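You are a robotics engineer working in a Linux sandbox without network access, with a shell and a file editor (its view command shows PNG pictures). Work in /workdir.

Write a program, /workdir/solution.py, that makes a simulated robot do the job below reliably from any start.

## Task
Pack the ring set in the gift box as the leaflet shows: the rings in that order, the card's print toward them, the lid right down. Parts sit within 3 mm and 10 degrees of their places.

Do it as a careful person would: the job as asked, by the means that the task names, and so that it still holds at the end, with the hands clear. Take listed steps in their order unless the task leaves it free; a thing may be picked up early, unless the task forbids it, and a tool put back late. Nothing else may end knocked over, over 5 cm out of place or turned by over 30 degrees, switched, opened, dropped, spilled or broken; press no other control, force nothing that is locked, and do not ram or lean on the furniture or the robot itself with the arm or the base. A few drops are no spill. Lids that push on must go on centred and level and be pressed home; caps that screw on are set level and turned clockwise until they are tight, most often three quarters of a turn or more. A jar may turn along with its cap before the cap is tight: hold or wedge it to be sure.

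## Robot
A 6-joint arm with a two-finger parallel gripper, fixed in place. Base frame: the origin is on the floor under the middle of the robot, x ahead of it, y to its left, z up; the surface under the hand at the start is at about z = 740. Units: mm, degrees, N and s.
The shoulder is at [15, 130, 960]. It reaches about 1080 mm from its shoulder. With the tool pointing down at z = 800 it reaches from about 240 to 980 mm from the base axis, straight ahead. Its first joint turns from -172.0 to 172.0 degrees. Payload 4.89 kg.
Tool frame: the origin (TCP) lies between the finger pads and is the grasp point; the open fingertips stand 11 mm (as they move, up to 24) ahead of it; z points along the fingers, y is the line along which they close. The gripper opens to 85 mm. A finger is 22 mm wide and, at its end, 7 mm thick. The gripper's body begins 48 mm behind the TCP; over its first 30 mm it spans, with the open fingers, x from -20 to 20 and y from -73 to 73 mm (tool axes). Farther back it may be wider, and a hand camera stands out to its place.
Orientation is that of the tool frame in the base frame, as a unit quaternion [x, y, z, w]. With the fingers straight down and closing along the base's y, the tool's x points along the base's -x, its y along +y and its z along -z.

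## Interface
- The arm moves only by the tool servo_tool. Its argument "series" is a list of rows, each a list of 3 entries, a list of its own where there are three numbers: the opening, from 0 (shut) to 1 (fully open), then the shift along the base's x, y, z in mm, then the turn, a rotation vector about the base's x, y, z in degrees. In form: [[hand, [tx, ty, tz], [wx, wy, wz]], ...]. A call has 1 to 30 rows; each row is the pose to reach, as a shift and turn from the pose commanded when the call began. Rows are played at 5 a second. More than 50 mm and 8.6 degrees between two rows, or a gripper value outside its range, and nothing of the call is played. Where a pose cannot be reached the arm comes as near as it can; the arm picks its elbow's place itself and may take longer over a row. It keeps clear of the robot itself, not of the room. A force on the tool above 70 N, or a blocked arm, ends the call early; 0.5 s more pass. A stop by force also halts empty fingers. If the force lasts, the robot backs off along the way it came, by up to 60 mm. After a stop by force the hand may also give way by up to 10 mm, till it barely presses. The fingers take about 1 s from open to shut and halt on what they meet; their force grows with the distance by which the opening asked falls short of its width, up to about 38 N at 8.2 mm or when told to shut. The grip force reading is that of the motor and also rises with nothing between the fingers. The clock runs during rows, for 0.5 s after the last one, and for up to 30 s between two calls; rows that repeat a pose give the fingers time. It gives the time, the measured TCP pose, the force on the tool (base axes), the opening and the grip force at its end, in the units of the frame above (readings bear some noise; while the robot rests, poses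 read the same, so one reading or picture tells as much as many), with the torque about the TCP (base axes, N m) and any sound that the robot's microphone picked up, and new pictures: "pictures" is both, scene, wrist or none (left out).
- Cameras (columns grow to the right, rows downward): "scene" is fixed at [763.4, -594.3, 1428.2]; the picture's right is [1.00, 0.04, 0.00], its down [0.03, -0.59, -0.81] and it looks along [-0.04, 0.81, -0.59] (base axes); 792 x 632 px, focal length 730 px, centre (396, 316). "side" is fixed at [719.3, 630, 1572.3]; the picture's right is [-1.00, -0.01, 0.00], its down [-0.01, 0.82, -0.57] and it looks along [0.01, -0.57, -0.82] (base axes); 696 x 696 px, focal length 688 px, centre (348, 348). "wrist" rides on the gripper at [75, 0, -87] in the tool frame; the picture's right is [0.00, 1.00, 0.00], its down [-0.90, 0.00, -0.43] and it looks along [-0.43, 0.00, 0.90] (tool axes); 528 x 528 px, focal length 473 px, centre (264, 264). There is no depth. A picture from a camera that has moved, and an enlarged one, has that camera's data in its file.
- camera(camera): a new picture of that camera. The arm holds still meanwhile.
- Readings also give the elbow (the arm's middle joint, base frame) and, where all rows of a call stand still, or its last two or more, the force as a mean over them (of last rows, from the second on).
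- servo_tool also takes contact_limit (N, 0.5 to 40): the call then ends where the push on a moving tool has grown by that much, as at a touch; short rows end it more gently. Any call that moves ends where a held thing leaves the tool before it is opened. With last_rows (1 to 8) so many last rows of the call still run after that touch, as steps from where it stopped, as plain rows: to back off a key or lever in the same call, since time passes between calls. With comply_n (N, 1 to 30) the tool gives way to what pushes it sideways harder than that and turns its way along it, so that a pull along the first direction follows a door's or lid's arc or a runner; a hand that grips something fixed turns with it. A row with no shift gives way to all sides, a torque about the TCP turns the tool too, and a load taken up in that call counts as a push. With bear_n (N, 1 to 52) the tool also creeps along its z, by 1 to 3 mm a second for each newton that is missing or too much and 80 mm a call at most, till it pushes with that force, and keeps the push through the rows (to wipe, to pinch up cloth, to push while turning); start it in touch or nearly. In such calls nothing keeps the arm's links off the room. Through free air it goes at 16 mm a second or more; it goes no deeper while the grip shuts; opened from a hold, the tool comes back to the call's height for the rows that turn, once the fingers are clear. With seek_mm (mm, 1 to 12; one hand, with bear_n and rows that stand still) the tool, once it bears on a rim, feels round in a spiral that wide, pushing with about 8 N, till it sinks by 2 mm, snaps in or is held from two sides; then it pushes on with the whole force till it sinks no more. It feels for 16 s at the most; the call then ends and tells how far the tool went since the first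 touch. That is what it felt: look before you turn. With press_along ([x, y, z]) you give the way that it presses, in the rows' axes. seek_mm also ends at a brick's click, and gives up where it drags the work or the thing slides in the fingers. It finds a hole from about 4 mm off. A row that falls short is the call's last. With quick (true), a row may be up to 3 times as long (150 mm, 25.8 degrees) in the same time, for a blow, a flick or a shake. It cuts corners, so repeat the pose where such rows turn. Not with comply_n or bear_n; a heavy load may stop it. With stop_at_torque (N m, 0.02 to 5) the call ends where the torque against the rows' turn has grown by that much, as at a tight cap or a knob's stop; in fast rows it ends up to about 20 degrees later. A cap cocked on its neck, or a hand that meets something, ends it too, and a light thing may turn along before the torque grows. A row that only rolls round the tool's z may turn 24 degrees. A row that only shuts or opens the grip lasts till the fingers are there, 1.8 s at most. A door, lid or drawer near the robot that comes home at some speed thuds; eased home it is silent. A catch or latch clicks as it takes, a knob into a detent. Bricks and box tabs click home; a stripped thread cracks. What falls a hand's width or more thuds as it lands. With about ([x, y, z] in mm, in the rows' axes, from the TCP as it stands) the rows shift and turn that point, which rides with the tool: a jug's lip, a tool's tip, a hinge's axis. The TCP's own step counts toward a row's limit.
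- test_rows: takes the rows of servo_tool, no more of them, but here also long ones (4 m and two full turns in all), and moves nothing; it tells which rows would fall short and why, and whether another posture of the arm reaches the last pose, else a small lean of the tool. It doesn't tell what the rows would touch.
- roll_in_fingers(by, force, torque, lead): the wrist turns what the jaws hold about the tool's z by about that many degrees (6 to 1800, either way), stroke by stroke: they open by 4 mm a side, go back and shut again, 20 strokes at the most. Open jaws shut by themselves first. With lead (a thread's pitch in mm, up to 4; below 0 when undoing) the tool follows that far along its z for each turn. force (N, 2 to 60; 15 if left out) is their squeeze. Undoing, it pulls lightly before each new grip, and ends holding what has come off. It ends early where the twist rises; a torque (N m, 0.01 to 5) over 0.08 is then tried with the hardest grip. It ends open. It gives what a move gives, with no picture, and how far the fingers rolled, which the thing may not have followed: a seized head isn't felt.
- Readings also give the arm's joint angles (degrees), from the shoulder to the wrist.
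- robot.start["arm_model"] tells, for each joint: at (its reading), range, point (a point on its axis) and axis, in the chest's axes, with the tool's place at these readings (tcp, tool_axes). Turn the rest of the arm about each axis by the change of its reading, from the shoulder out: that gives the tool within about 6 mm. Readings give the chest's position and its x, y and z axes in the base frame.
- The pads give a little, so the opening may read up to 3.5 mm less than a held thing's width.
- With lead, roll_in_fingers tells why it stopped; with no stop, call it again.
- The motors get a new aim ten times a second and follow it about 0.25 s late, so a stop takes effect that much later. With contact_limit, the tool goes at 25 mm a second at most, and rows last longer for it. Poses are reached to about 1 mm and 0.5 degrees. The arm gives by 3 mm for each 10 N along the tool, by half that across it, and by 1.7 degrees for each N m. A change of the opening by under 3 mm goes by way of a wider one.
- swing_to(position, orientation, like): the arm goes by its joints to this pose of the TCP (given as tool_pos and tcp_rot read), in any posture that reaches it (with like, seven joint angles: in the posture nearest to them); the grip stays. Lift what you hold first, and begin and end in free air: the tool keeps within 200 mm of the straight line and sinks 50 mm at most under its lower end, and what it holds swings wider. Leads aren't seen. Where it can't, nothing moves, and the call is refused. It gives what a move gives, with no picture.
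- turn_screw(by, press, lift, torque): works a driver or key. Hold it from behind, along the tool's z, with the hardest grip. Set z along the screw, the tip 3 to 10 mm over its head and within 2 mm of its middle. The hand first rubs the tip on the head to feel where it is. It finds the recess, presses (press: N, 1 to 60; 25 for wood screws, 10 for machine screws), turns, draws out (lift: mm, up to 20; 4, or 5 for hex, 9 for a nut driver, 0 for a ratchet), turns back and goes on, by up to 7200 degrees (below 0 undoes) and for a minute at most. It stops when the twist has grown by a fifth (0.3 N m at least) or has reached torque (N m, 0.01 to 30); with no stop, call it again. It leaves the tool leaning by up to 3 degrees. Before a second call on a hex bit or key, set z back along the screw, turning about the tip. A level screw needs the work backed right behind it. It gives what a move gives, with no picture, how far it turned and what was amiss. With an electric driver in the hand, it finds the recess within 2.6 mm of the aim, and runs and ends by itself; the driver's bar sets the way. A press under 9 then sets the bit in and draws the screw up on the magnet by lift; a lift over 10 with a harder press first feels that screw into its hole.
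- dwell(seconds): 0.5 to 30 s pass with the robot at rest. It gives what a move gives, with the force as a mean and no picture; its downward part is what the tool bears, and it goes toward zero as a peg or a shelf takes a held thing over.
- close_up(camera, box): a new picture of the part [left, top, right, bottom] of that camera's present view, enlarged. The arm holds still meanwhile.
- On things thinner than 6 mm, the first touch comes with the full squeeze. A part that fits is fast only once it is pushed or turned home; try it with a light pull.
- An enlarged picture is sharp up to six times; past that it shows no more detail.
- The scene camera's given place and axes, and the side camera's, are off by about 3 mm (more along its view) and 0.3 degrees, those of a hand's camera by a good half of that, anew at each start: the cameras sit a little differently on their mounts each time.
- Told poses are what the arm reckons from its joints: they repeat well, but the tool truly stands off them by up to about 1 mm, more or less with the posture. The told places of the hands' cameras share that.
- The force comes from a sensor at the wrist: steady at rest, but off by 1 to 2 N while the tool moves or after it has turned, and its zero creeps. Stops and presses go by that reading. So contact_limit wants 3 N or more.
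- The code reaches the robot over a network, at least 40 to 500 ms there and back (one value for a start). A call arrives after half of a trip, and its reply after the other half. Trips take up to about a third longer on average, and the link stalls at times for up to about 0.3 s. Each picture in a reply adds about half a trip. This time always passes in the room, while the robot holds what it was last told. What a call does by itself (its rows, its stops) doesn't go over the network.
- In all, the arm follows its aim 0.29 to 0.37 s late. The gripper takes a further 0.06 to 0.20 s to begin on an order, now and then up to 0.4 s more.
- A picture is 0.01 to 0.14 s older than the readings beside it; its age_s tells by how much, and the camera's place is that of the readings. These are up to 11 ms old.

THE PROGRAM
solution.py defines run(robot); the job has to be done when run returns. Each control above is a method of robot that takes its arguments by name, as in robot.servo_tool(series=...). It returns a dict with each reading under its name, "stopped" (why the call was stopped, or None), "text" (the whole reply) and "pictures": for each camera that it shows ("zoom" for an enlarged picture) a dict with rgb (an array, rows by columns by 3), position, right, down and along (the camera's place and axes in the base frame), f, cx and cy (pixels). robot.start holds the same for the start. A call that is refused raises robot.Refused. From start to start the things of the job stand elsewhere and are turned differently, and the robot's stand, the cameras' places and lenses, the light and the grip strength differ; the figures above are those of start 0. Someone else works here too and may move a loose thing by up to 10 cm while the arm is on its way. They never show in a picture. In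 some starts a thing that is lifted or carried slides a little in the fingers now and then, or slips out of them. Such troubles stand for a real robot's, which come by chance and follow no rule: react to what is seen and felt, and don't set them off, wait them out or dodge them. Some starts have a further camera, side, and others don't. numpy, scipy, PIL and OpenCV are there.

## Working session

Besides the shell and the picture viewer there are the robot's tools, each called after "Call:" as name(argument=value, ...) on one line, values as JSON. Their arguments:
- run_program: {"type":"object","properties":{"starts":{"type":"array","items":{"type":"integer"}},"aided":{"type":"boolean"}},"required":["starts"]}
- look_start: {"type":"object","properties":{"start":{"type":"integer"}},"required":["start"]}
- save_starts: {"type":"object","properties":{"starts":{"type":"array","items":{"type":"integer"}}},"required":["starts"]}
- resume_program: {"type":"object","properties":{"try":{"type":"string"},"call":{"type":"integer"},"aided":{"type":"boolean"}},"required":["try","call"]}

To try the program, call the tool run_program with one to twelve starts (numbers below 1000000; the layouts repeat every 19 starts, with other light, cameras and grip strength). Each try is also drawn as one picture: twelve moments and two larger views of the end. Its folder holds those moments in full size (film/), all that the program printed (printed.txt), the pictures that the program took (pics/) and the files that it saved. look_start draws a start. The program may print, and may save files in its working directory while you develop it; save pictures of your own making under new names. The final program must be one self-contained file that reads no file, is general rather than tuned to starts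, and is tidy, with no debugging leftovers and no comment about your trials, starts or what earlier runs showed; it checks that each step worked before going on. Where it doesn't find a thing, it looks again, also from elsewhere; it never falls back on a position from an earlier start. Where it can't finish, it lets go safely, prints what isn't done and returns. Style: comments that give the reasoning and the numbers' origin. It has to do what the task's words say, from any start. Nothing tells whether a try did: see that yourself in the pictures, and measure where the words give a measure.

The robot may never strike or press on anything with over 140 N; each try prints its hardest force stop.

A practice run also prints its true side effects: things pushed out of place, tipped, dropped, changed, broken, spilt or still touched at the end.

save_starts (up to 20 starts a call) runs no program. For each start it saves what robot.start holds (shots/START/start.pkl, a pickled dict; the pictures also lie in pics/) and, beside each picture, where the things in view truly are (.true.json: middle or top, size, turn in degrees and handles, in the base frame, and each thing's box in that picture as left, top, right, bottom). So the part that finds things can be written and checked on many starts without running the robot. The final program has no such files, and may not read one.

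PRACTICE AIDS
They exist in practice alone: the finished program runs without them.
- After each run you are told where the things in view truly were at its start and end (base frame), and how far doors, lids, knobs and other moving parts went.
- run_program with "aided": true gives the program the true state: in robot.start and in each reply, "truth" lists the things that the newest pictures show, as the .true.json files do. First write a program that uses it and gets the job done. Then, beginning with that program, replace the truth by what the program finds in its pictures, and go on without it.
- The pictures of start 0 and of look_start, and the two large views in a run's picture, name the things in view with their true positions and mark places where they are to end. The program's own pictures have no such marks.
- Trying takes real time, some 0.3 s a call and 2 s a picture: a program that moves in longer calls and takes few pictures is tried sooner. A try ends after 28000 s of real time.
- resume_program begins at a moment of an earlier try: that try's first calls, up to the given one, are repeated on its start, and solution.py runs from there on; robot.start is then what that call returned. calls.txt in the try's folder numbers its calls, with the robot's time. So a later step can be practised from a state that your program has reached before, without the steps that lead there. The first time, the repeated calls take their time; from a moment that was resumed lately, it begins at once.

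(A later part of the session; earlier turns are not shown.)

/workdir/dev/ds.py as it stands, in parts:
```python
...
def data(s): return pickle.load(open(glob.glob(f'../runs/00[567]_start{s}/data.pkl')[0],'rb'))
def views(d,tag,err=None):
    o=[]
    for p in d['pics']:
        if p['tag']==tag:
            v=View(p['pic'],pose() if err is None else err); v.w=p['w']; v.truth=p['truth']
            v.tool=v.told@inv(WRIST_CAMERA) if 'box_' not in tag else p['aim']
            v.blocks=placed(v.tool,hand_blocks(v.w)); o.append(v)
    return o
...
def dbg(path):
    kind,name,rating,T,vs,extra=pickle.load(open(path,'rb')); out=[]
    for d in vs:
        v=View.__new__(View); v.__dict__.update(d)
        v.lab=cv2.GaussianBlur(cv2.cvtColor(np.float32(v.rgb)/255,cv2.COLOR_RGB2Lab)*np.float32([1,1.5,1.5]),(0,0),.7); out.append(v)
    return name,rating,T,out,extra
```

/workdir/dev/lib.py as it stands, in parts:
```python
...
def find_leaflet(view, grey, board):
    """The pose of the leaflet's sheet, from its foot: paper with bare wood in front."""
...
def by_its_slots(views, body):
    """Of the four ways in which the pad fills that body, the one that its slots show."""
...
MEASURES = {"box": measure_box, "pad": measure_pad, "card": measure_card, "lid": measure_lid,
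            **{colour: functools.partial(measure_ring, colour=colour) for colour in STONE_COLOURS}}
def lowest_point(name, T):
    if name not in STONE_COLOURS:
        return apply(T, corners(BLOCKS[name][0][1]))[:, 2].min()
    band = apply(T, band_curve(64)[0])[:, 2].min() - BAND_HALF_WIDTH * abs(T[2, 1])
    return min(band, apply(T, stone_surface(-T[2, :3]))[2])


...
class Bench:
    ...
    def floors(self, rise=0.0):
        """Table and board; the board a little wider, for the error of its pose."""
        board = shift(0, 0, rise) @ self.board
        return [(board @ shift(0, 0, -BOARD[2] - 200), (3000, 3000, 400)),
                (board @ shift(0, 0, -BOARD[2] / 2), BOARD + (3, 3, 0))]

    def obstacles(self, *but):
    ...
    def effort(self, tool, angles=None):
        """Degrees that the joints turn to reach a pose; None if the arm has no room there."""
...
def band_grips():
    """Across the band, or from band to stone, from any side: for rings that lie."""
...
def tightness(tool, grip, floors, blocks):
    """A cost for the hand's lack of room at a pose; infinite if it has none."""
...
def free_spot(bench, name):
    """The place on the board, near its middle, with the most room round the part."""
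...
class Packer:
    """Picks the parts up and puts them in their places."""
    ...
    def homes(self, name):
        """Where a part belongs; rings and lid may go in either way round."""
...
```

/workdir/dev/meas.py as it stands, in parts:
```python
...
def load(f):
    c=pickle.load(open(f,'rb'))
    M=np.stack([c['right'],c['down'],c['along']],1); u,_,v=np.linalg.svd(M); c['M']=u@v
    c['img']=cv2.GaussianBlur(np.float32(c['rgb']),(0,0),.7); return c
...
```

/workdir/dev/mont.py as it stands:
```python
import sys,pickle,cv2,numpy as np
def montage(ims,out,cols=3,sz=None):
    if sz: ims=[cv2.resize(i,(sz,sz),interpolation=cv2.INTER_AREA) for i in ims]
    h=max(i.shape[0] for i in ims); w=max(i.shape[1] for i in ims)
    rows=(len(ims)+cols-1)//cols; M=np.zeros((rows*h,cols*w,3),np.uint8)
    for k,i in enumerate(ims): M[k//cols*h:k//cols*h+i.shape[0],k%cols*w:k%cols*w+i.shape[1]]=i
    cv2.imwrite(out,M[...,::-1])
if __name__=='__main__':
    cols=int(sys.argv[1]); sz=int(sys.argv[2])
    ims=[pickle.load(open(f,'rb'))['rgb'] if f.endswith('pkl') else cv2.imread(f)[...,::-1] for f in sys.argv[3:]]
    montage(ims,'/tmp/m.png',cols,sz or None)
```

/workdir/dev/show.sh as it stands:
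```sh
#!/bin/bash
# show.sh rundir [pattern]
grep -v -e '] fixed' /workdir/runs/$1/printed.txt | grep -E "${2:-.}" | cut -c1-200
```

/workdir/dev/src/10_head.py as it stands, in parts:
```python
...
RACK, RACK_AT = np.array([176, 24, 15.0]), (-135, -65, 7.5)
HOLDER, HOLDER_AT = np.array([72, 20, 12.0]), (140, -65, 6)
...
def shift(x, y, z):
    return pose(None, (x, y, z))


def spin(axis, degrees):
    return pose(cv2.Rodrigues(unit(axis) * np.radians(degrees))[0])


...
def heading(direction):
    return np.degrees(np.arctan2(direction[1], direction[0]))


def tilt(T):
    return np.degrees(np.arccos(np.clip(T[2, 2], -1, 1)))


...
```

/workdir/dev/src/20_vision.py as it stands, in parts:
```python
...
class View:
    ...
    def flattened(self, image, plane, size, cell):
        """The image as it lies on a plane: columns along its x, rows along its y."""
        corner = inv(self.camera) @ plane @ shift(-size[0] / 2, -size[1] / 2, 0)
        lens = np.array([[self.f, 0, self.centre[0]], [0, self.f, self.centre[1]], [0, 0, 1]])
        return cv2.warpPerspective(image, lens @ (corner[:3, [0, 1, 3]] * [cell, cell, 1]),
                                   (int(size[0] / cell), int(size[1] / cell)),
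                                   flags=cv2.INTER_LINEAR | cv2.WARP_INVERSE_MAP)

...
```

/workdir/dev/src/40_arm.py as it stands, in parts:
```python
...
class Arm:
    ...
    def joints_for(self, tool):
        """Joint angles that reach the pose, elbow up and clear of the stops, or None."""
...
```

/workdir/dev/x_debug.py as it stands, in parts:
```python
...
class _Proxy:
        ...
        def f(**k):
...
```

Call:
run_program(starts=[23,3,5], aided=true)

```text
start 23: the program ran to its end; ended at 768 s after 410 calls; force stops 0; side effects: none; picture: runs/012_start23/film.png
truly, at the start (base frame, mm): ring pad middle [448.0, 215.0, 757.0], turned -22.0 degrees; green stone ring middle [687.0, 158.0, 766.0], turned -65.0 degrees; orange stone ring middle [581.0, 204.0, 766.0], turned 149.0 degrees; purple stone ring middle [637.0, 116.0, 766.0], turned -15.0 degrees; teal stone ring middle [549.0, 279.0, 754.0], turned 120.0 degrees; care card middle [786.0, -63.0, 771.0], turned -45.0 degrees; clear lid middle [878.0, -6.0, 770.0], turned -45.0 degrees
truly, at the end (base frame, mm): ring pad middle [763.0, 110.0, 767.0], turned -45.0 degrees; green stone ring middle [731.0, 132.0, 781.0], turned -45.0 degrees; orange stone ring middle [749.0, 115.0, 781.0], turned 135.0 degrees; purple stone ring middle [766.0, 97.0, 781.0], turned -45.0 degrees; teal stone ring middle [785.0, 78.0, 781.0], turned 134.0 degrees; care card middle [774.0, 121.0, 783.0], turned -46.0 degrees; clear lid middle [763.0, 110.0, 786.0], turned -46.0 degrees; blue gift box middle [762.0, 110.0, 760.0], turned -45.0 degrees; ring packing board middle [733.0, 82.0, 754.0], turned -45.0 degrees; pink stone ring middle [591.0, 132.0, 772.0], turned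 -45.0 degrees; ring set leaflet middle [945.0, 283.0, 873.0], turned -41.0 degrees
-45.3 tilt 1.1 TRUE [766.0, 97.0, 781.0] -45.0 0 d [ 0.36  0.33 -0.53  1.31 -0.49 -0.34]
[360 676s] home purple [-0.55  0.48 -0.42  0.98 -0.45 -0.09] w 85.2 0.0 F [-4.8, 1.8, 3.3]
[364 683s] expect teal #61 0.93/2 at [785.6  77.2 780.2] yaw 134.2 tilt 0.4 TRUE [784.0, 78.0, 781.0] 134.0 0 d [-0.03  0.13 -0.37  0.37  0.47 -0.74]
[364 683s] home teal [-0.58 -0.09 -0.24 -0.1   0.39 -0.58] w 85.2 0.1 F [-1.5, 0.3, 0.7]
[368 690s] expect card #62 0.98/2 at [774.7 120.4 782.8] yaw -45.4 tilt 0.7 TRUE [774.0, 121.0, 783.0] -45.0 0 d [ 0.12  0.18 -0.22  0.58 -0.02 -0.05]
[368 690s] home card [ 0.48 -0.28  0.95 -0.66 -0.07 -0.15] w 85.2 0.1 F [2.1, -0.8, -1.6]
[379 711s] expect lid #63 0.75/2 at [878.6  -7.2 770.5] yaw 134.9 tilt 0.5 TRUE [878.0, -6.0, 770.0] -45.0 0 d [-0.32  0.   -0.28  0.11  0.05 -0.05]
[379 711s] home lid [-164.25    0.36  -15.84    0.33    0.39    0.17] w 85.2 0.1 F [-6.7, 2.1, 4.1]
[379 711s] plan lid 2 w 55.0 spare 16 cost 0 slants 1 0 goal [763.2  109.64 786.35]
   [382] NOTE stopped in row 10: the force on the tool changed by as much as was ask {}
[382 718s] pressed lid [-0.7  -0.43 23.39  0.3   0.13  0.3 ] w 0.0 35.6 F [-0.4, -0.2, 0.6]
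[386 724s] last lid #64 0.72/1 at [878.4  -7.2 770.5] yaw 134.9 tilt 0.5 TRUE [878.0, -6.0, 770.0] -45.0 0 d [ 0.15  0.14 -0.02 -0.   -0.    0.02]
[389 730s] gripped lid w 54.8 25.4 F [-0.2, 0.4, 0.5]
[393 734s] target pad #65 0.81/1 at [763.6 109.7 766.8] yaw -45.2 tilt 0.2 TRUE [762.0, 110.0, 767.0] -45.0 0 d [ 0.2   0.25 -0.   -0.    0.   -0.  ]
[394 734s] fixed scene 0.71 [ 2.39  0.76  1.18 -0.13  0.35 -0.06]
[395 734s] fixed side 0.74 [-0.43 -0.38  0.42  0.07 -0.02 -0.02]
[395 734s] held lid #66 0.56/3 at [763.4 110.9 822.4] yaw 134.9 tilt 0.8 TRUE [763.0, 111.0, 822.0] -45.0 1 d [ 0.6   0.05  0.15  0.27 -0.43  0.15]
[397 741s] settled 0 [-0.19  0.3   0.  ] w 54.8 25.9 F [-0.1, 0.0, -0.9]
   [398] NOTE stopped in row 16: the force on the tool changed by as much as was ask {}
[398 745s] lowered lid [-0.09  0.3   0.83  0.26 -0.06 -0.26] w 54.8 25.4 F [-0.6, -0.3, 0.6]
   [404] NOTE stopped in row 19: the force on the tool changed by as much as was ask {}
[404 758s] pressed lid [-0.2  -0.21 10.65 -0.26  0.06  0.32] w 0.0 33.9 F [0.0, -0.3, 1.2]
[410 768s] expect lid #67 0.71/2 at [763.7 109.2 786.7] yaw 134.1 tilt 0.5 TRUE [763.0, 110.0, 786.0] -46.0 0 d [-0.77  0.43 -0.47  0.18  0.64 -0.36]
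[410 768s] home lid [-0.65 -0.04  0.35 -0.05  0.49 -0.62] w 85.2 0.1 F [1.8, -1.5, -2.0]
The lid is in its place.

start 3: the program ran to its end; ended at 1053 s after 561 calls; force stops 0; side effects: none; picture: runs/012_start3/film.png
truly, at the start (base frame, mm): ring pad middle [699.0, 185.0, 763.0], turned 5.0 degrees; green stone ring middle [617.0, -7.0, 766.0], turned 148.0 degrees; orange stone ring middle [537.0, 75.0, 766.0], turned 116.0 degrees; purple stone ring middle [668.0, -97.0, 754.0], turned 165.0 degrees; teal stone ring middle [590.0, 16.0, 766.0], turned 11.0 degrees; care card middle [821.0, -169.0, 771.0], turned -45.0 degrees; clear lid middle [901.0, -59.0, 770.0], turned -141.0 degrees; pink stone ring middle [626.0, 25.0, 772.0], turned -45.0 degrees; ring packing board middle [768.0, -24.0, 754.0], turned -45.0 degrees; blue gift box middle [796.0, 4.0, 760.0], turned -45.0 degrees
truly, at the end (base frame, mm): ring pad middle [795.0, 4.0, 767.0], turned -45.0 degrees; green stone ring middle [763.0, 27.0, 781.0], turned 135.0 degrees; orange stone ring middle [781.0, 9.0, 781.0], turned 135.0 degrees; purple stone ring middle [741.0, -79.0, 756.0], turned 135.0 degrees; teal stone ring middle [590.0, 16.0, 766.0], turned 11.0 degrees; care card middle [821.0, -169.0, 771.0], turned -45.0 degrees; clear lid middle [901.0, -59.0, 770.0], turned -141.0 degrees; ring packing board middle [768.0, -24.0, 754.0], turned -45.0 degrees; blue gift box middle [796.0, 4.0, 760.0], turned -45.0 degrees; pink stone ring middle [626.0, 25.0, 772.0], turned -45.0 degrees; ring set leaflet middle [1011.0, 195.0, 873.0], turned -56.0 degrees
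 769.7] yaw 134.7 tilt 81.2 TRUE [741.0, -79.0, 771.0] 135.0 81 d [ 0.02  0.09 -0.    0.16 -0.03 -0.06]
[516 962s] settled 0 [0.42 0.12 0.  ] w 20.7 24.8 F [0.3, -0.3, -0.3]
   [517] NOTE stopped in row 7: the force on the tool changed by as much as was aske {}
[517 964s] lowered purple [ 0.72 -0.08 -0.12 -0.    0.13  0.27] w 20.7 24.5 F [0.0, 0.3, 0.7]
[525 977s] expect purple #79 0.96/2 at [742.  -79.7 754.8] yaw 135.6 tilt 80.8 TRUE [741.0, -79.0, 756.0] 135.0 81 d [ 0.18 -0.11 -0.53 -0.25  0.35  0.12]
[525 977s] home purple [ -8.02  94.64 -21.67  80.85   0.31   0.62] w 84.6 0.0 F [-0.2, 1.8, -2.5]
[525 977s] plan purple inf
[525 977s] plan purple inf
[525 977s] plan purple 14 w 20.8 spare 9 cost 12 slants 1 1 goal [739.64 -81.67 754.59]
[528 990s] last purple #80 0.96/1 at [742.2 -79.7 755.1] yaw 135.6 tilt 80.8 TRUE [741.0, -79.0, 756.0] 135.0 81 d [-0.1   0.24  0.17 -0.   -0.    0.  ]
[531 996s] gripped purple w 21.1 24.8 F [0.3, 0.0, 0.3]
[534 1000s] held purple #81 0.91/1 at [741.8 -79.5 770.2] yaw 134.4 tilt 81.2 TRUE [741.0, -79.0, 772.0] 135.0 81 d [ 0.02  0.18  0.3  -0.07 -0.63 -0.1 ]
[536 1003s] settled 0 [ 0.23  0.12 -0.  ] w 21.1 24.7 F [0.2, -0.1, -0.3]
   [537] NOTE stopped in row 7: the force on the tool changed by as much as was aske {}
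[537 1005s] lowered purple [ 0.03 -0.08 -0.19 -0.07 -0.23 -0.07] w 21.1 24.8 F [0.2, 0.0, 0.3]
[545 1018s] expect purple #82 0.97/2 at [741.6 -79.7 754.9] yaw 135.2 tilt 80.9 TRUE [741.0, -79.0, 756.0] 135.0 81 d [ 0.16  0.08 -0.35 -0.04  0.28  0.3 ]
[545 1018s] home purple [ -7.65  94.9  -21.53  80.85   0.14   0.23] w 84.6 0.0 F [-0.4, 1.8, -2.4]
[545 1018s] plan purple inf
[545 1018s] plan purple inf
[545 1018s] plan purple 14 w 20.8 spare 9 cost 12 slants 1 1 goal [739.64 -81.67 754.59]
[548 1031s] last purple #83 0.97/1 at [741.6 -79.7 754.9] yaw 135.2 tilt 80.9 TRUE [741.0, -79.0, 756.0] 135.0 81 d [-0.06 -0.04 -0.03  0.   -0.    0.  ]
[551 1037s] gripped purple w 20.7 25.2 F [-0.4, 0.2, 0.0]
[554 1042s] held purple #84 0.90/1 at [741.9 -79.4 770.2] yaw 134.7 tilt 81.2 TRUE [741.0, -79.0, 771.0] 135.0 81 d [ 0.02  0.03  0.36  0.24 -0.47  0.05]
[556 1045s] settled 0 [ 0.1   0.03 -0.  ] w 20.7 24.6 F [-0.1, 0.1, -0.1]
   [557] NOTE stopped in row 7: the force on the tool changed by as much as was aske {}
[557 1047s] lowered purple [ 0.2   0.03  0.06 -0.33 -0.23 -0.25] w 20.7 24.9 F [0.3, -0.3, 0.4]
Giving up: the purple ring could not be put in its place. Not packed: purple ring, teal ring, card, lid.

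start 5: the program ran to its end; ended at 1072 s after 537 calls; force stops 0; side effects: none; picture: runs/012_start5/film.png
truly, at the start (base frame, mm): ring pad middle [742.0, 326.0, 758.0], turned 153.0 degrees; green stone ring middle [689.0, 174.0, 766.0], turned 86.0 degrees; orange stone ring middle [621.0, 236.0, 766.0], turned 177.0 degrees; purple stone ring middle [665.0, 51.0, 754.0], turned 102.0 degrees; teal stone ring middle [535.0, 115.0, 744.0], turned -18.0 degrees; care card middle [821.0, -28.0, 771.0], turned -45.0 degrees; clear lid middle [999.0, 39.0, 769.0], turned 51.0 degrees
truly, at the end (base frame, mm): ring pad middle [796.0, 145.0, 767.0], turned -45.0 degrees; green stone ring middle [765.0, 168.0, 781.0], turned 134.0 degrees; orange stone ring middle [783.0, 149.0, 781.0], turned 135.0 degrees; purple stone ring middle [800.0, 131.0, 781.0], turned 135.0 degrees; teal stone ring middle [740.0, 64.0, 756.0], turned -15.0 degrees; care card middle [821.0, -28.0, 771.0], turned -45.0 degrees; clear lid middle [1000.0, 39.0, 769.0], turned 51.0 degrees; ring packing board middle [768.0, 117.0, 754.0], turned -45.0 degrees; blue gift box middle [796.0, 146.0, 760.0], turned -45.0 degrees; pink stone ring middle [627.0, 167.0, 772.0], turned -45.0 degrees; ring set leaflet middle [989.0, 358.0, 873.0], turned -52.0 degrees
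 d [ 0.04  0.04 -0.01  0.    0.   -0.  ]
[483 968s] gripped teal w 21.3 13.0 F [0.0, 0.0, 0.8]
[486 973s] held teal #71 0.93/1 at [740.6  64.6 770.3] yaw 165.1 tilt 80.9 TRUE [740.0, 63.0, 771.0] -15.0 81 d [-0.1   0.11  0.31 -0.07  0.37 -0.9 ]
[492 981s] settled 4 [ 0.29 -0.45  0.  ] w 21.3 12.7 F [0.6, 0.3, -0.7]
   [493] NOTE stopped in row 7: the force on the tool changed by as much as was aske {}
[493 983s] lowered teal [ 0.29  0.45 -0.43 -0.28  0.01  0.11] w 21.3 13.0 F [-0.2, 0.0, 0.6]
[501 996s] expect teal #72 0.98/2 at [740.4  64.1 755.2] yaw 164.9 tilt 81.0 TRUE [740.0, 63.0, 756.0] -15.0 81 d [ 0.2   0.12 -0.72 -0.3  -0.23 -0.01]
[501 996s] home teal [ 18.2   93.82 -21.9   79.    21.09  24.65] w 85.1 0.0 F [-1.3, 0.7, -1.2]
[501 996s] plan teal inf
[501 996s] plan teal inf
[501 996s] plan teal 14 w 20.8 spare 9 cost 12 slants 1 1 goal [739.71  61.36 755.14]
[504 1009s] last teal #73 0.97/1 at [740.7  64.2 755.6] yaw 164.9 tilt 81.0 TRUE [740.0, 63.0, 756.0] -15.0 81 d [-0.23  0.32  0.19  0.   -0.    0.  ]
[507 1014s] gripped teal w 20.9 12.3 F [0.5, -0.4, 0.3]
[510 1018s] held teal #74 0.93/1 at [740.7  64.5 770.1] yaw 164.9 tilt 80.8 TRUE [740.0, 63.0, 771.0] -15.0 81 d [-0.03  0.04  0.13 -0.25 -0.03  0.07]
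[512 1022s] settled 0 [ 0.03  0.01 -0.  ] w 20.9 12.8 F [0.1, 0.3, -0.1]
[513 1024s] lowered teal [ 0.23 -0.09 -0.61  0.27 -0.13 -0.12] w 20.9 12.6 F [-0.1, -0.3, 2.3]
[521 1037s] expect teal #75 0.98/2 at [740.6  64.2 755.5] yaw 165.1 tilt 80.8 TRUE [740.0, 63.0, 756.0] -15.0 81 d [ 0.13  0.53 -0.16  0.12  0.17  0.15]
[521 1037s] home teal [ 18.17  93.6  -21.61  78.86  21.11  24.9 ] w 85.1 0.1 F [-0.7, 1.2, -1.0]
[521 1037s] plan teal inf
[521 1037s] plan teal inf
[521 1037s] plan teal 14 w 20.8 spare 9 cost 12 slants 1 1 goal [739.71  61.36 755.14]
[524 1050s] last teal #76 0.98/1 at [740.7  64.2 755.6] yaw 165.1 tilt 80.8 TRUE [740.0, 63.0, 756.0] -15.0 81 d [-0.07  0.03 -0.02  0.   -0.    0.  ]
[527 1055s] gripped teal w 21.3 12.2 F [0.1, 0.2, 0.8]
[530 1060s] held teal #77 0.93/1 at [740.7  64.3 770.9] yaw 164.6 tilt 81.2 TRUE [741.0, 63.0, 772.0] -15.0 81 d [ 0.03 -0.02  0.32  0.05 -0.5   0.75]
[532 1063s] settled 0 [ 0.16  0.39 -0.  ] w 21.3 12.9 F [0.5, -0.3, -0.5]
   [533] NOTE stopped in row 7: the force on the tool changed by as much as was aske {}
[533 1065s] lowered teal [ 0.06  0.39  0.16  0.22 -0.14  0.11] w 21.3 12.7 F [-0.4, 0.1, 0.8]
Giving up: the teal ring could not be put in its place. Not packed: teal ring, card, lid.
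```

```bash
nproc
```

```text
2
```

View /workdir/runs/012_start23/film.png

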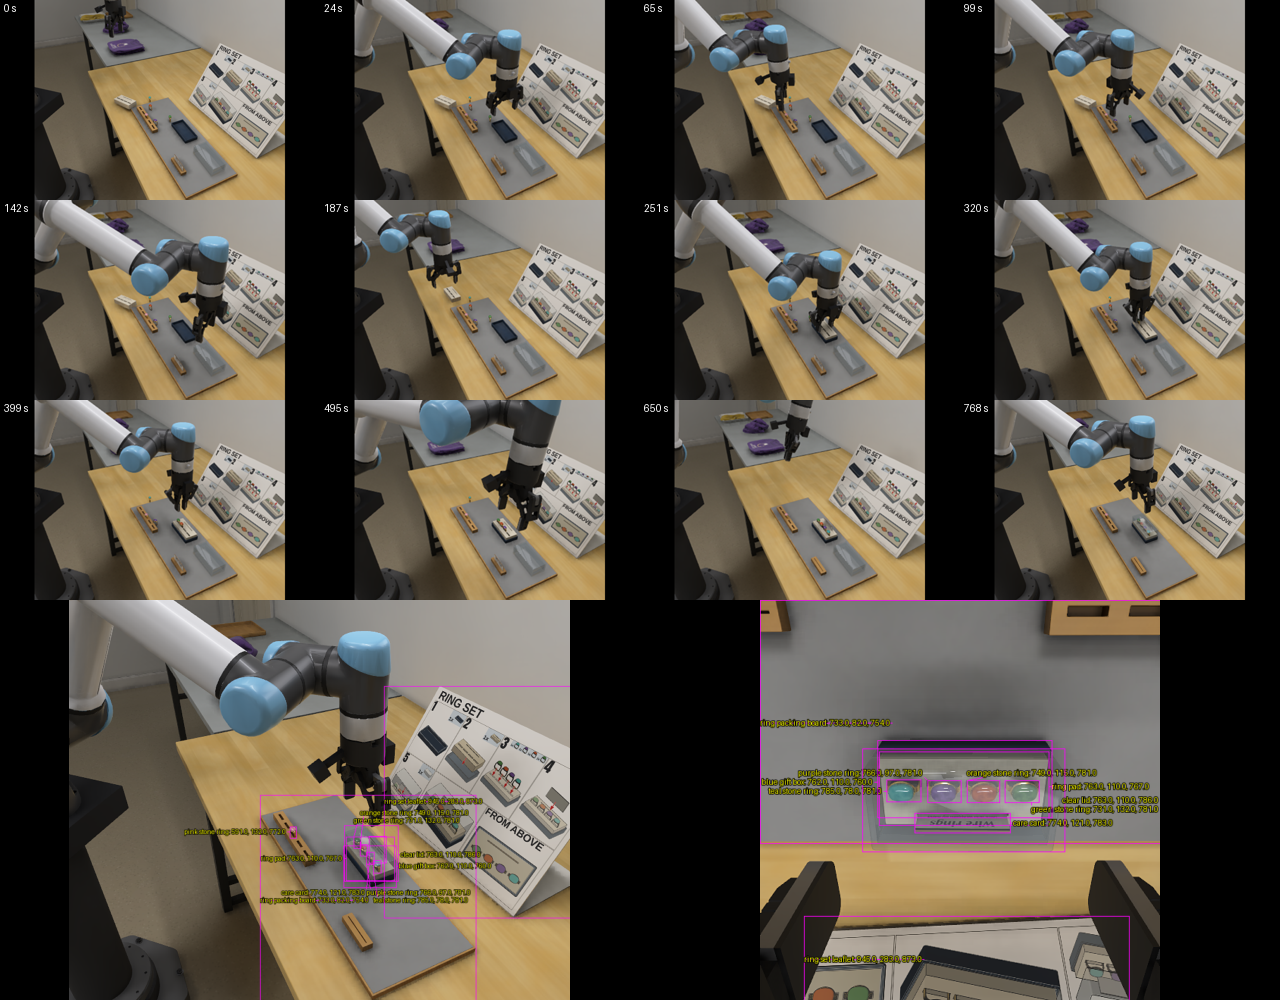

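```bash
cd /workdir/dev; for s in 23 3 5; do echo == $s; ./show.sh 012_start$s 'Trying|left the|gripped|in its|stock|(settled|lowered|held|last|target) card' | cut -c1-150 | grep -v '^\[[0-6]\?[0-9] .*stock' | head -34; done
```

```text
== 23
Trying again: the pad is no longer where it was.
[84 182s] stock pad w 85.2 0.1 F [-1.2, 0.9, 1.6]
[88 192s] stock card w 85.2 0.1 F [-1.3, 0.8, 1.0]
[102 222s] gripped pad w 48.0 25.5 F [0.0, -0.5, 0.9]
The pad is in its place.
[151 303s] gripped green w 10.8 25.5 F [0.2, -0.3, 0.2]
The green ring is in its place.
[187 369s] gripped orange w 11.2 25.6 F [0.4, -0.1, 0.0]
The orange ring is in its place.
[231 444s] gripped purple w 10.8 26.6 F [0.3, 0.3, 0.0]
The purple ring is in its place.
[270 517s] gripped teal w 10.8 26.3 F [-0.3, 0.1, 0.3]
The teal ring is in its place.
[304 577s] last card #49 0.91/1 at [786.8 -63.6 771.4] yaw -44.9 tilt 1.1 TRUE [786.0, -63.0, 771.0] -45.0 0 d [-0.07  0.4  -0.01 -0.01  0.   -0.04]
[307 582s] gripped card w 0.8 36.1 F [-0.4, -1.1, -0.2]
[313 588s] held card #51 0.81/3 at [773.6 121.3 803.5] yaw -45.0 tilt 0.5 TRUE [773.0, 122.0, 803.0] -45.0 0 d [-0.72 -0.33 -0.17 -0.18 -0.74 -0.09]
[320 600s] lowered card [ 0.02 -0.31  1.16 -0.47  0.23 -0.41] w 0.8 36.0 F [-0.2, -0.1, 1.5]
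The card is in its place.
Trying again: the orange ring is no longer where it was.
[389 730s] gripped lid w 54.8 25.4 F [-0.2, 0.4, 0.5]
The lid is in its place.
== 3
[79 167s] gripped pad w 48.0 24.6 F [0.2, -0.3, -0.1]
The pad is in its place.
[127 247s] gripped green w 10.9 25.2 F [0.5, 0.2, -0.3]
The green ring is in its place.
[151 290s] stock card w 85.0 0.1 F [-0.6, 2.6, -2.9]
[166 320s] gripped orange w 10.9 25.3 F [-0.2, 0.7, -0.4]
The orange ring is in its place.
[195 373s] stock card w 85.0 0.0 F [-0.7, 1.4, -2.9]
[211 405s] gripped purple w 11.3 23.2 F [-0.6, 0.1, 0.0]
[301 530s] gripped purple w 27.3 23.6 F [0.0, 0.0, 0.0]
[321 569s] gripped purple w 21.1 25.0 F [0.1, 0.0, -0.2]
[341 612s] gripped purple w 21.1 24.7 F [0.3, -0.2, -0.1]
[361 655s] gripped purple w 20.7 24.2 F [0.5, -0.1, -0.1]
[384 699s] gripped purple w 20.7 24.7 F [-0.1, 0.3, -0.1]
[404 740s] gripped purple w 20.7 25.1 F [0.1, 0.1, 0.1]
[428 786s] gripped purple w 21.1 24.4 F [0.1, 0.0, 0.3]
[448 827s] gripped purple w 20.7 24.7 F [-0.3, 0.0, 0.3]
[469 869s] gripped purple w 20.7 24.1 F [0.3, 0.0, 0.6]
[489 911s] gripped purple w 21.1 25.2 F [0.6, -0.1, -0.2]
[511 954s] gripped purple w 20.7 25.0 F [0.1, 0.2, 0.0]
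[531 996s] gripped purple w 21.1 24.8 F [0.3, 0.0, 0.3]
[551 1037s] gripped purple w 20.7 25.2 F [-0.4, 0.2, 0.0]
Giving up: the purple ring could not be put in its place. Not packed: purple ring, teal ring, card, lid.
== 5
[77 164s] gripped pad w 47.9 12.1 F [0.1, -0.7, 0.0]
The pad is in its place.
[107 220s] stock card w 85.1 0.0 F [0.3, -1.3, 0.9]
[122 250s] gripped green w 11.0 12.9 F [0.0, -0.3, 0.0]
The green ring is in its place.
[148 298s] stock card w 85.1 0.0 F [-0.6, 1.5, -0.8]
[163 328s] gripped orange w 11.0 11.5 F [-0.2, 0.3, 0.1]
The orange ring is in its place.
[192 381s] stock card w 85.1 0.1 F [1.1, -0.8, 0.6]
[207 412s] gripped purple w 10.6 11.0 F [0.2, -0.4, 0.5]
The purple ring is in its place.
[236 464s] stock card w 85.1 0.1 F [0.7, -2.0, 0.6]
[251 502s] gripped teal w 20.9 12.3 F [0.4, 0.4, 0.2]
[274 550s] gripped teal w 20.9 12.6 F [-0.5, 0.2, 0.1]
[294 591s] gripped teal w 21.3 12.7 F [-0.6, -0.2, -0.2]
[318 636s] gripped teal w 21.3 13.2 F [-0.2, -0.5, 0.8]
[338 678s] gripped teal w 20.9 12.7 F [-0.1, -0.4, 0.2]
[358 719s] gripped teal w 20.9 12.5 F [-0.1, 0.8, -0.7]
[378 760s] gripped teal w 20.9 12.8 F [-0.3, 0.5, 0.3]
[398 800s] gripped teal w 21.3 12.6 F [-0.1, 0.0, 0.1]
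[418 841s] gripped teal w 21.3 12.7 F [-0.3, 0.2, -0.2]
[438 881s] gripped teal w 20.9 13.3 F [-0.2, 0.7, 0.0]
[462 926s] gripped teal w 20.9 12.1 F [0.4, -0.2, 1.0]
[483 968s] gripped teal w 21.3 13.0 F [0.0, 0.0, 0.8]
[507 1014s] gripped teal w 20.9 12.3 F [0.5, -0.4, 0.3]
[527 1055s] gripped teal w 21.3 12.2 F [0.1, 0.2, 0.8]
Giving up: the teal ring could not be put in its place. Not packed: teal ring, card, lid.
```

```bash
cd /workdir/dev; ./show.sh 012_start23 | sed -n '/card is in/,/home purple/p' | cut -c1-180; ./show.sh 012_start3 | awk '/gripped purple/{n++} n==1' | grep -v -e NOTE -e target | cut -c1-180;  ./show.sh 012_start3 'plan purple' | head -3
```

```text
The card is in its place.
[333 624s] expect pad #53 0.79/2 at [763.2 109.8 767. ] yaw -45.2 tilt 0.1 TRUE [762.0, 110.0, 767.0] -45.0 0 d [ 0.12  0.65  0.26 -0.04  0.02 -0.11]
[333 624s] home pad [ 0.93  0.99 -0.26  0.23 -0.04 -0.21] w 85.2 0.0 F [-3.4, 1.6, 2.2]
[337 631s] expect green #54 0.80/2 at [731.4 131.2 780.7] yaw 135.4 tilt 1.8 TRUE [730.0, 132.0, 781.0] -45.0 0 d [-0.24 -0.36  0.08  1.55  0.09 -0.5 ]
[337 631s] home green [-0.54  0.53  0.27  1.76  0.32  0.62] w 85.2 0.1 F [-6.6, 2.4, 4.4]
[341 637s] expect orange #55 0.79/2 at [749.3 113.9 780.6] yaw 135.2 tilt 0.6 TRUE [748.0, 115.0, 781.0] 135.0 0 d [-0.28 -0.2   0.13  0.33  0.02 -0.21]
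[341 637s] measure orange #56 0.81/2 at [750.9 115.5 781. ] yaw -51.2 tilt 14.4 TRUE [748.0, 115.0, 781.0] 135.0 0
[341 637s] home orange [-0.18  3.19  0.62 14.27  2.12 -6.23] w 85.2 0.1 F [-4.1, 1.1, 1.7]
[341 637s] plan orange 41 w 11 spare 4 cost 8 slants 14 0 goal [749.26 113.77 777.25]
[344 644s] last orange #57 0.43/1 at [750.9 115.5 781. ] yaw -51.1 tilt 14.4 TRUE [748.0, 115.0, 781.0] 135.0 0 d [ 0.03  0.04  0.01 -0.    0.    0.  ]
Trying again: the orange ring is no longer where it was.
[356 668s] expect orange #58 0.54/2 at [750.6 115.6 780.7] yaw -50.8 tilt 13.3 TRUE [748.0, 115.0, 781.0] 135.0 0 d [-0.29 -0.26 -0.26 -1.43  1.22  0.11]
[356 668s] measure orange #59 0.90/2 at [749.6 114.1 780.2] yaw 135.3 tilt 1.0 TRUE [748.0, 115.0, 781.0] 135.0 0
[356 668s] home orange [-0.05 -0.46 -0.28 -0.55  0.78  0.57] w 85.2 0.1 F [-7.1, 2.5, 4.1]
[360 676s] expect purple #60 0.93/2 at [767.1  96.4 780. ] yaw -45.3 tilt 1.1 TRUE [766.0, 97.0, 781.0] -45.0 0 d [ 0.36  0.33 -0.53  1.31 -0.49 -0.34]
[360 676s] home purple [-0.55  0.48 -0.42  0.98 -0.45 -0.09] w 85.2 0.0 F [-4.8, 1.8, 3.3]
[211 405s] gripped purple w 11.3 23.2 F [-0.6, 0.1, 0.0]
[217 410s] held purple #32 0.62/3 at [800.9  -8.9 799.2] yaw -44.1 tilt 1.5 TRUE [800.0, -10.0, 802.0] 136.0 6 d [-0.1  -0.13 -0.8   0.47  1.31  1.07]
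[219 416s] settled 0 [-0.04  0.1  -0.  ] w 10.9 22.1 F [0.0, -0.1, -0.2]
[220 418s] lowered purple [ 0.16  0.1   9.87  0.08 -0.15  0.28] w 10.9 22.2 F [0.3, 0.2, 0.6]
[226 421s] held purple #34 0.59/3 at [801.1  -8.9 799.2] yaw -45.1 tilt 1.7 TRUE [800.0, -10.0, 802.0] 135.0 7 d [-0.48  0.07 -0.27  0.15  1.56  0.13]
[232 431s] settled 4 [ 0.93 -0.01  0.  ] w 10.9 22.6 F [0.0, 0.0, 1.1]
[233 433s] lowered purple [ 0.43 -0.41  9.26 -0.1  -0.06 -0.09] w 10.9 22.9 F [0.6, 0.2, 0.7]
[239 436s] held purple #36 0.59/3 at [800.6  -8.8 800. ] yaw -45.0 tilt 0.8 TRUE [800.0, -10.0, 803.0] 134.0 8 d [-0.27  0.03 -0.28 -0.04  0.9   0.12]
[241 442s] settled 0 [-0.07  0.08 -0.  ] w 10.9 22.4 F [0.0, -0.1, 0.4]
[242 444s] lowered purple [-0.27  0.18  9.26  0.03  0.06  0.04] w 10.9 22.1 F [0.0, 0.0, 0.5]
[248 447s] held purple #38 0.57/3 at [801.2  -9.8 799.2] yaw -44.7 tilt 0.7 TRUE [800.0, -11.0, 803.0] 134.0 9 d [-0.18  0.18 -0.41  0.17  0.61  0.25]
[250 452s] settled 0 [0.01 0.13 0.  ] w 10.9 21.4 F [-0.1, 0.2, 0.1]
[251 455s] lowered purple [-0.09  0.03  8.81  0.13  0.19  0.29] w 10.9 22.0 F [0.6, 0.2, 0.8]
[257 458s] held purple #40 0.55/3 at [800.1  -8.9 798.9] yaw -45.4 tilt 0.9 TRUE [799.0, -11.0, 803.0] 134.0 10 d [-0.89  0.61 -0.57 -0.03  1.16 -0.32]
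[263 468s] settled 4 [ 0.55 -0.04  0.  ] w 10.9 21.9 F [-0.2, 0.1, 0.4]
[264 471s] lowered purple [ 0.65  0.06  8.27 -0.    0.06  0.19] w 10.9 22.1 F [0.2, 0.2, 1.3]
[270 474s] held purple #42 0.55/3 at [800.7  -9.6 799.5] yaw -45.2 tilt 0.8 TRUE [799.0, -12.0, 804.0] 134.0 11 d [-0.2   0.21 -0.31  0.44  0.71  0.26]
[276 484s] settled 4 [-0.62  0.07  0.  ] w 10.9 22.1 F [0.3, 0.2, 0.1]
[277 487s] lowered purple [-0.42 -0.23  8.08  0.2   0.01  0.45] w 10.9 21.9 F [0.0, -0.4, 0.8]
[283 490s] held purple #44 0.55/3 at [800.8  -9.7 799.7] yaw -45.3 tilt 1.3 TRUE [799.0, -12.0, 805.0] 134.0 12 d [-0.27  0.2   0.3   0.22  1.14 -0.09]
[285 495s] settled 0 [-0.13  0.38 -0.  ] w 10.9 21.9 F [-0.1, 0.1, 0.6]
[286 498s] lowered purple [ 0.07  0.68  7.66 -0.41 -0.18 -0.23] w 10.9 21.7 F [0.4, -0.4, 0.5]
[287 501s] pushed purple [ 1.27  0.68  6.36 -0.09 -0.31 -0.21] w 10.9 22.0 F [0.9, 0.3, 1.7]
[295 514s] expect purple #45 0.50/2 at [803.3  -8.4 785.8] yaw -46.5 tilt 0.8 TRUE [801.0, -9.0, 782.0] 137.0 81 d [ 0.22 -0.32  0.22  0.22  0.99 -1.28]
[295 514s] measure purple #46 0.94/2 at [801.9  -9.5 780.7] yaw 137.6 tilt 80.6 TRUE [801.0, -9.0, 782.0] 137.0 81
[295 514s] home purple [-0.78  2.65  4.21 80.57  2.05  2.05] w 85.0 0.0 F [-0.3, -1.7, 1.7]
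[295 514s] plan purple inf
[295 514s] plan purple inf
[295 514s] plan purple 53 w 27.4 spare 9 cost 30 slants 0 0 goal [739.64 -81.67 754.59]
[298 525s] last purple #47 0.94/1 at [802.1  -9.7 780.8] yaw 137.6 tilt 80.6 TRUE [801.0, -9.0, 782.0] 137.0 81 d [-0.34  0.15  0.   -0.    0.   -0.  ]
[204 391s] plan purple 5 w 11 spare 9 cost 0 slants 1 0 goal [801.09  -9.4  775.96]
[295 514s] plan purple inf
[295 514s] plan purple inf
```

```bash
cd /workdir/dev; cat > fake.py <<'EOF'
from ds import *
import json
KEY={'box':'blue gift box','pad':'ring pad','card':'care card','lid':'clear lid'}
class R:
    def __init__(s,n): s.start=pickle.load(open(f'../shots/{n}/start.pkl','rb'))
try: TH=pickle.load(open('things.pkl','rb'))
except Exception:
    TH={}
    for s in range(19,38):
        d=data(s); S=views(d,'survey',CAL[s]); B=d['board']; TR=d['pics'][-1]['truth']; th={}
        grey=np.median(S[1].flattened(S[1].rgb,B,(300,180),3).reshape(-1,3),0)
        for n in ('green','orange','purple','teal','pad','lid'):
            k=KEY.get(n,n+' stone ring'); V=views(d,KEY.get(n,n),CAL[s]); r,T=MEASURES[n](V,grey,np.array(TR[k]['centre'])); th[n]=by_its_slots(V,T) if n=='pad' else T
            if n in KEY: print(s,n,round(r,2),(th[n][:3,3]-TR[k]['centre']),round(heading(th[n][:3,0])-TR[k]['yaw']),round(tilt(th[n])),TR[k]['tilt'])
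        TH[s-19]=(B,find_leaflet(views(d,'leaflet',CAL[s])[0],grey,B),th,grey)
    pickle.dump(TH,open('things.pkl','wb'))
def packer(n):
    p=Packer(R(n)); b=p.bench; b.board,b.leaflet,th,b.grey=TH[n]; b.things=dict(th); B=b.board
    b.things.update(box=B@shift(0,40,8),rack=B@shift(*RACK_AT),holder=B@shift(*HOLDER_AT),pink=B@shift(-135,-65,16.6)); b.things['card']=b.card_in_holder
    p.order=['green','orange','purple','teal']; return p
def desc(b,name,f):
    if not f: return 'NONE'
    g,goal=f; return 'w%.0f c%.0f s%.0f/%.0f->%.0f'%(g.width,g.cost,180-tilt(b.things[name]@g.tool),180-tilt(goal@g.tool),tilt(goal))
EOF
cat > t3.py <<'EOF'
from fake import *
p=packer(5); b=p.bench
b.things['pad']=p.homes('pad')[0]
for n in p.order[:3]: b.things[n]=p.homes(n)[0]
part=b.things['teal']=dbg('../runs/012_start5/d075.pkl')[2]; blocks=b.obstacles('teal')
goals=[free_spot(b,'teal')@spin(Z,y)@shift(0,0,10.4) for y in range(0,360,30)]
low=lowest_point('teal',part)-b.board[2,3]
for g in band_grips():
    t=part@g.tool
    if g.spare==9 and tightness(t,g,b.floors(low),blocks)<1e9 and tilt(goals[0]@g.tool)>120:
        print('%.0f %.0f c%.0f'%(180-tilt(t),180-tilt(goals[0]@g.tool),g.cost),round(t[2,0],1),b.effort(t),p.arm.joints_for(t) is not None,[ (int(b.effort(G@g.tool) is not None),int(tightness(G@g.tool,g,b.floors(),blocks)<1e9)) for G in goals[::2]])
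EOF
time python3 t3.py
```

```text
19 pad 0.93 [ 0.25 -0.34 -0.27] 0 0 0
19 lid 0.86 [-0.23 -0.66  0.07] 0 10 10
20 pad 0.9 [0.35 0.09 0.62] 0 21 21
20 lid 0.87 [ 0.14 -0.02  0.45] 180 10 10
21 pad 0.94 [ 0.63 -0.45 -0.82] 0 0 0
21 lid 0.83 [ 0.22 -0.29  0.38] 0 1 0
22 pad 0.89 [-0.32 -0.29  0.24] 0 0 0
22 lid 0.85 [ 0.1  -0.86  0.57] 181 0 0
23 pad 0.93 [ 1.49 -0.03  0.05] 0 7 7
23 lid 0.86 [ 0.45 -0.93  0.62] 180 0 0
24 pad 0.95 [ 0.33  0.77 -0.62] 0 11 11
24 lid 0.91 [ 1.25  1.28 -0.32] 0 11 11
25 pad 0.89 [-0.18 -0.78 -1.05] 1 0 0
25 lid 0.88 [ 0.17 -1.62 -1.22] 0 10 10
26 pad 0.93 [ 0.46  0.56 -0.73] 0 0 0
26 lid 0.78 [-0.01 -0.04  0.01] 0 1 0
27 pad 0.96 [ 0.5  -0.18 -0.24] 1 1 0
27 lid 0.83 [ 0.54 -0.4   0.65] 181 0 0
28 pad 0.97 [-0.61 -0.99  0.15] 0 12 12
28 lid 0.86 [-0.71 -1.23  0.57] 0 0 0
29 pad 0.98 [ 0.68  0.86 -0.31] 1 1 0
29 lid 0.88 [ 0.07  0.61 -0.18] 1 10 11
30 pad 0.97 [-0.57 -0.52 -0.18] 0 0 0
30 lid 0.84 [-0.89 -0.78  0.74] 0 0 0
31 pad 0.97 [-0.58  1.07 -1.34] 0 0 0
31 lid 0.9 [-0.06  1.58 -0.49] 180 9 9
32 pad 0.9 [-0.32  0.72 -0.97] 0 10 10
32 lid 0.75 [0.35 1.09 0.02] 180 0 0
33 pad 0.95 [-0.48 -0.06 -0.04] -1 0 0
33 lid 0.64 [-5.17 -2.42  0.68] 179 13 13
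34 pad 0.85 [ 1.18  0.11 -0.23] 0 1 0
34 lid 0.88 [0.7  0.48 0.77] 0 0 0
35 pad 0.89 [ 0.39  0.8  -0.06] 0 9 9
35 lid 0.75 [-0.11  0.44  0.3 ] 180 0 0
36 pad 1.0 [ 0.79 -0.66 -0.3 ] 0 1 0
36 lid 0.9 [ 1.03 -0.28  0.58] 180 0 0
37 pad 0.91 [ 0.71  0.57 -0.58] 0 12 12
37 lid 0.92 [-0.07  0.83 -0.31] 180 10 10
31 50 c19 0.5 113.2129542620456 True [(1, 0), (1, 0), (1, 0), (1, 0), (1, 0), (0, 0)]
31 50 c22 0.5 113.2245581529557 True [(1, 0), (1, 0), (1, 0), (1, 0), (1, 0), (0, 0)]
41 40 c19 0.7 107.20477060349278 True [(1, 0), (1, 0), (1, 0), (1, 0), (1, 0), (0, 0)]
41 40 c22 0.7 107.20829940122285 True [(1, 0), (1, 0), (1, 0), (1, 0), (1, 0), (0, 0)]
31 50 c19 -0.5 66.78908991742126 True [(1, 0), (1, 0), (0, 0), (1, 0), (1, 0), (1, 0)]
31 50 c22 -0.5 66.77748642785524 True [(1, 0), (1, 0), (0, 0), (1, 0), (1, 0), (1, 0)]
real	1m19.751s
user	1m19.244s
sys	0m0.721s
```

```bash
cd /workdir/runs/012_start3; cat > ../../dev/st.py <<'EOF'
import cv2,numpy as np,sys,glob
a=[cv2.imread(glob.glob('/workdir/runs/%s/d%03d_*.jpg'%(f.split(':')[0],int(f.split(':')[1])))[0]) for f in sys.argv[1:]]
w=max(x.shape[1] for x in a)
M=np.vstack([np.pad(x,((0,0),(0,w-x.shape[1]),(0,0))) for x in a]); s=min(1,1400/max(M.shape))
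cv2.imwrite('/tmp/m.png',cv2.resize(M,None,fx=s,fy=s,interpolation=cv2.INTER_AREA))
EOF
python3 ../../dev/st.py 012_start3:32 012_start3:44
```

```text
(no output)
```

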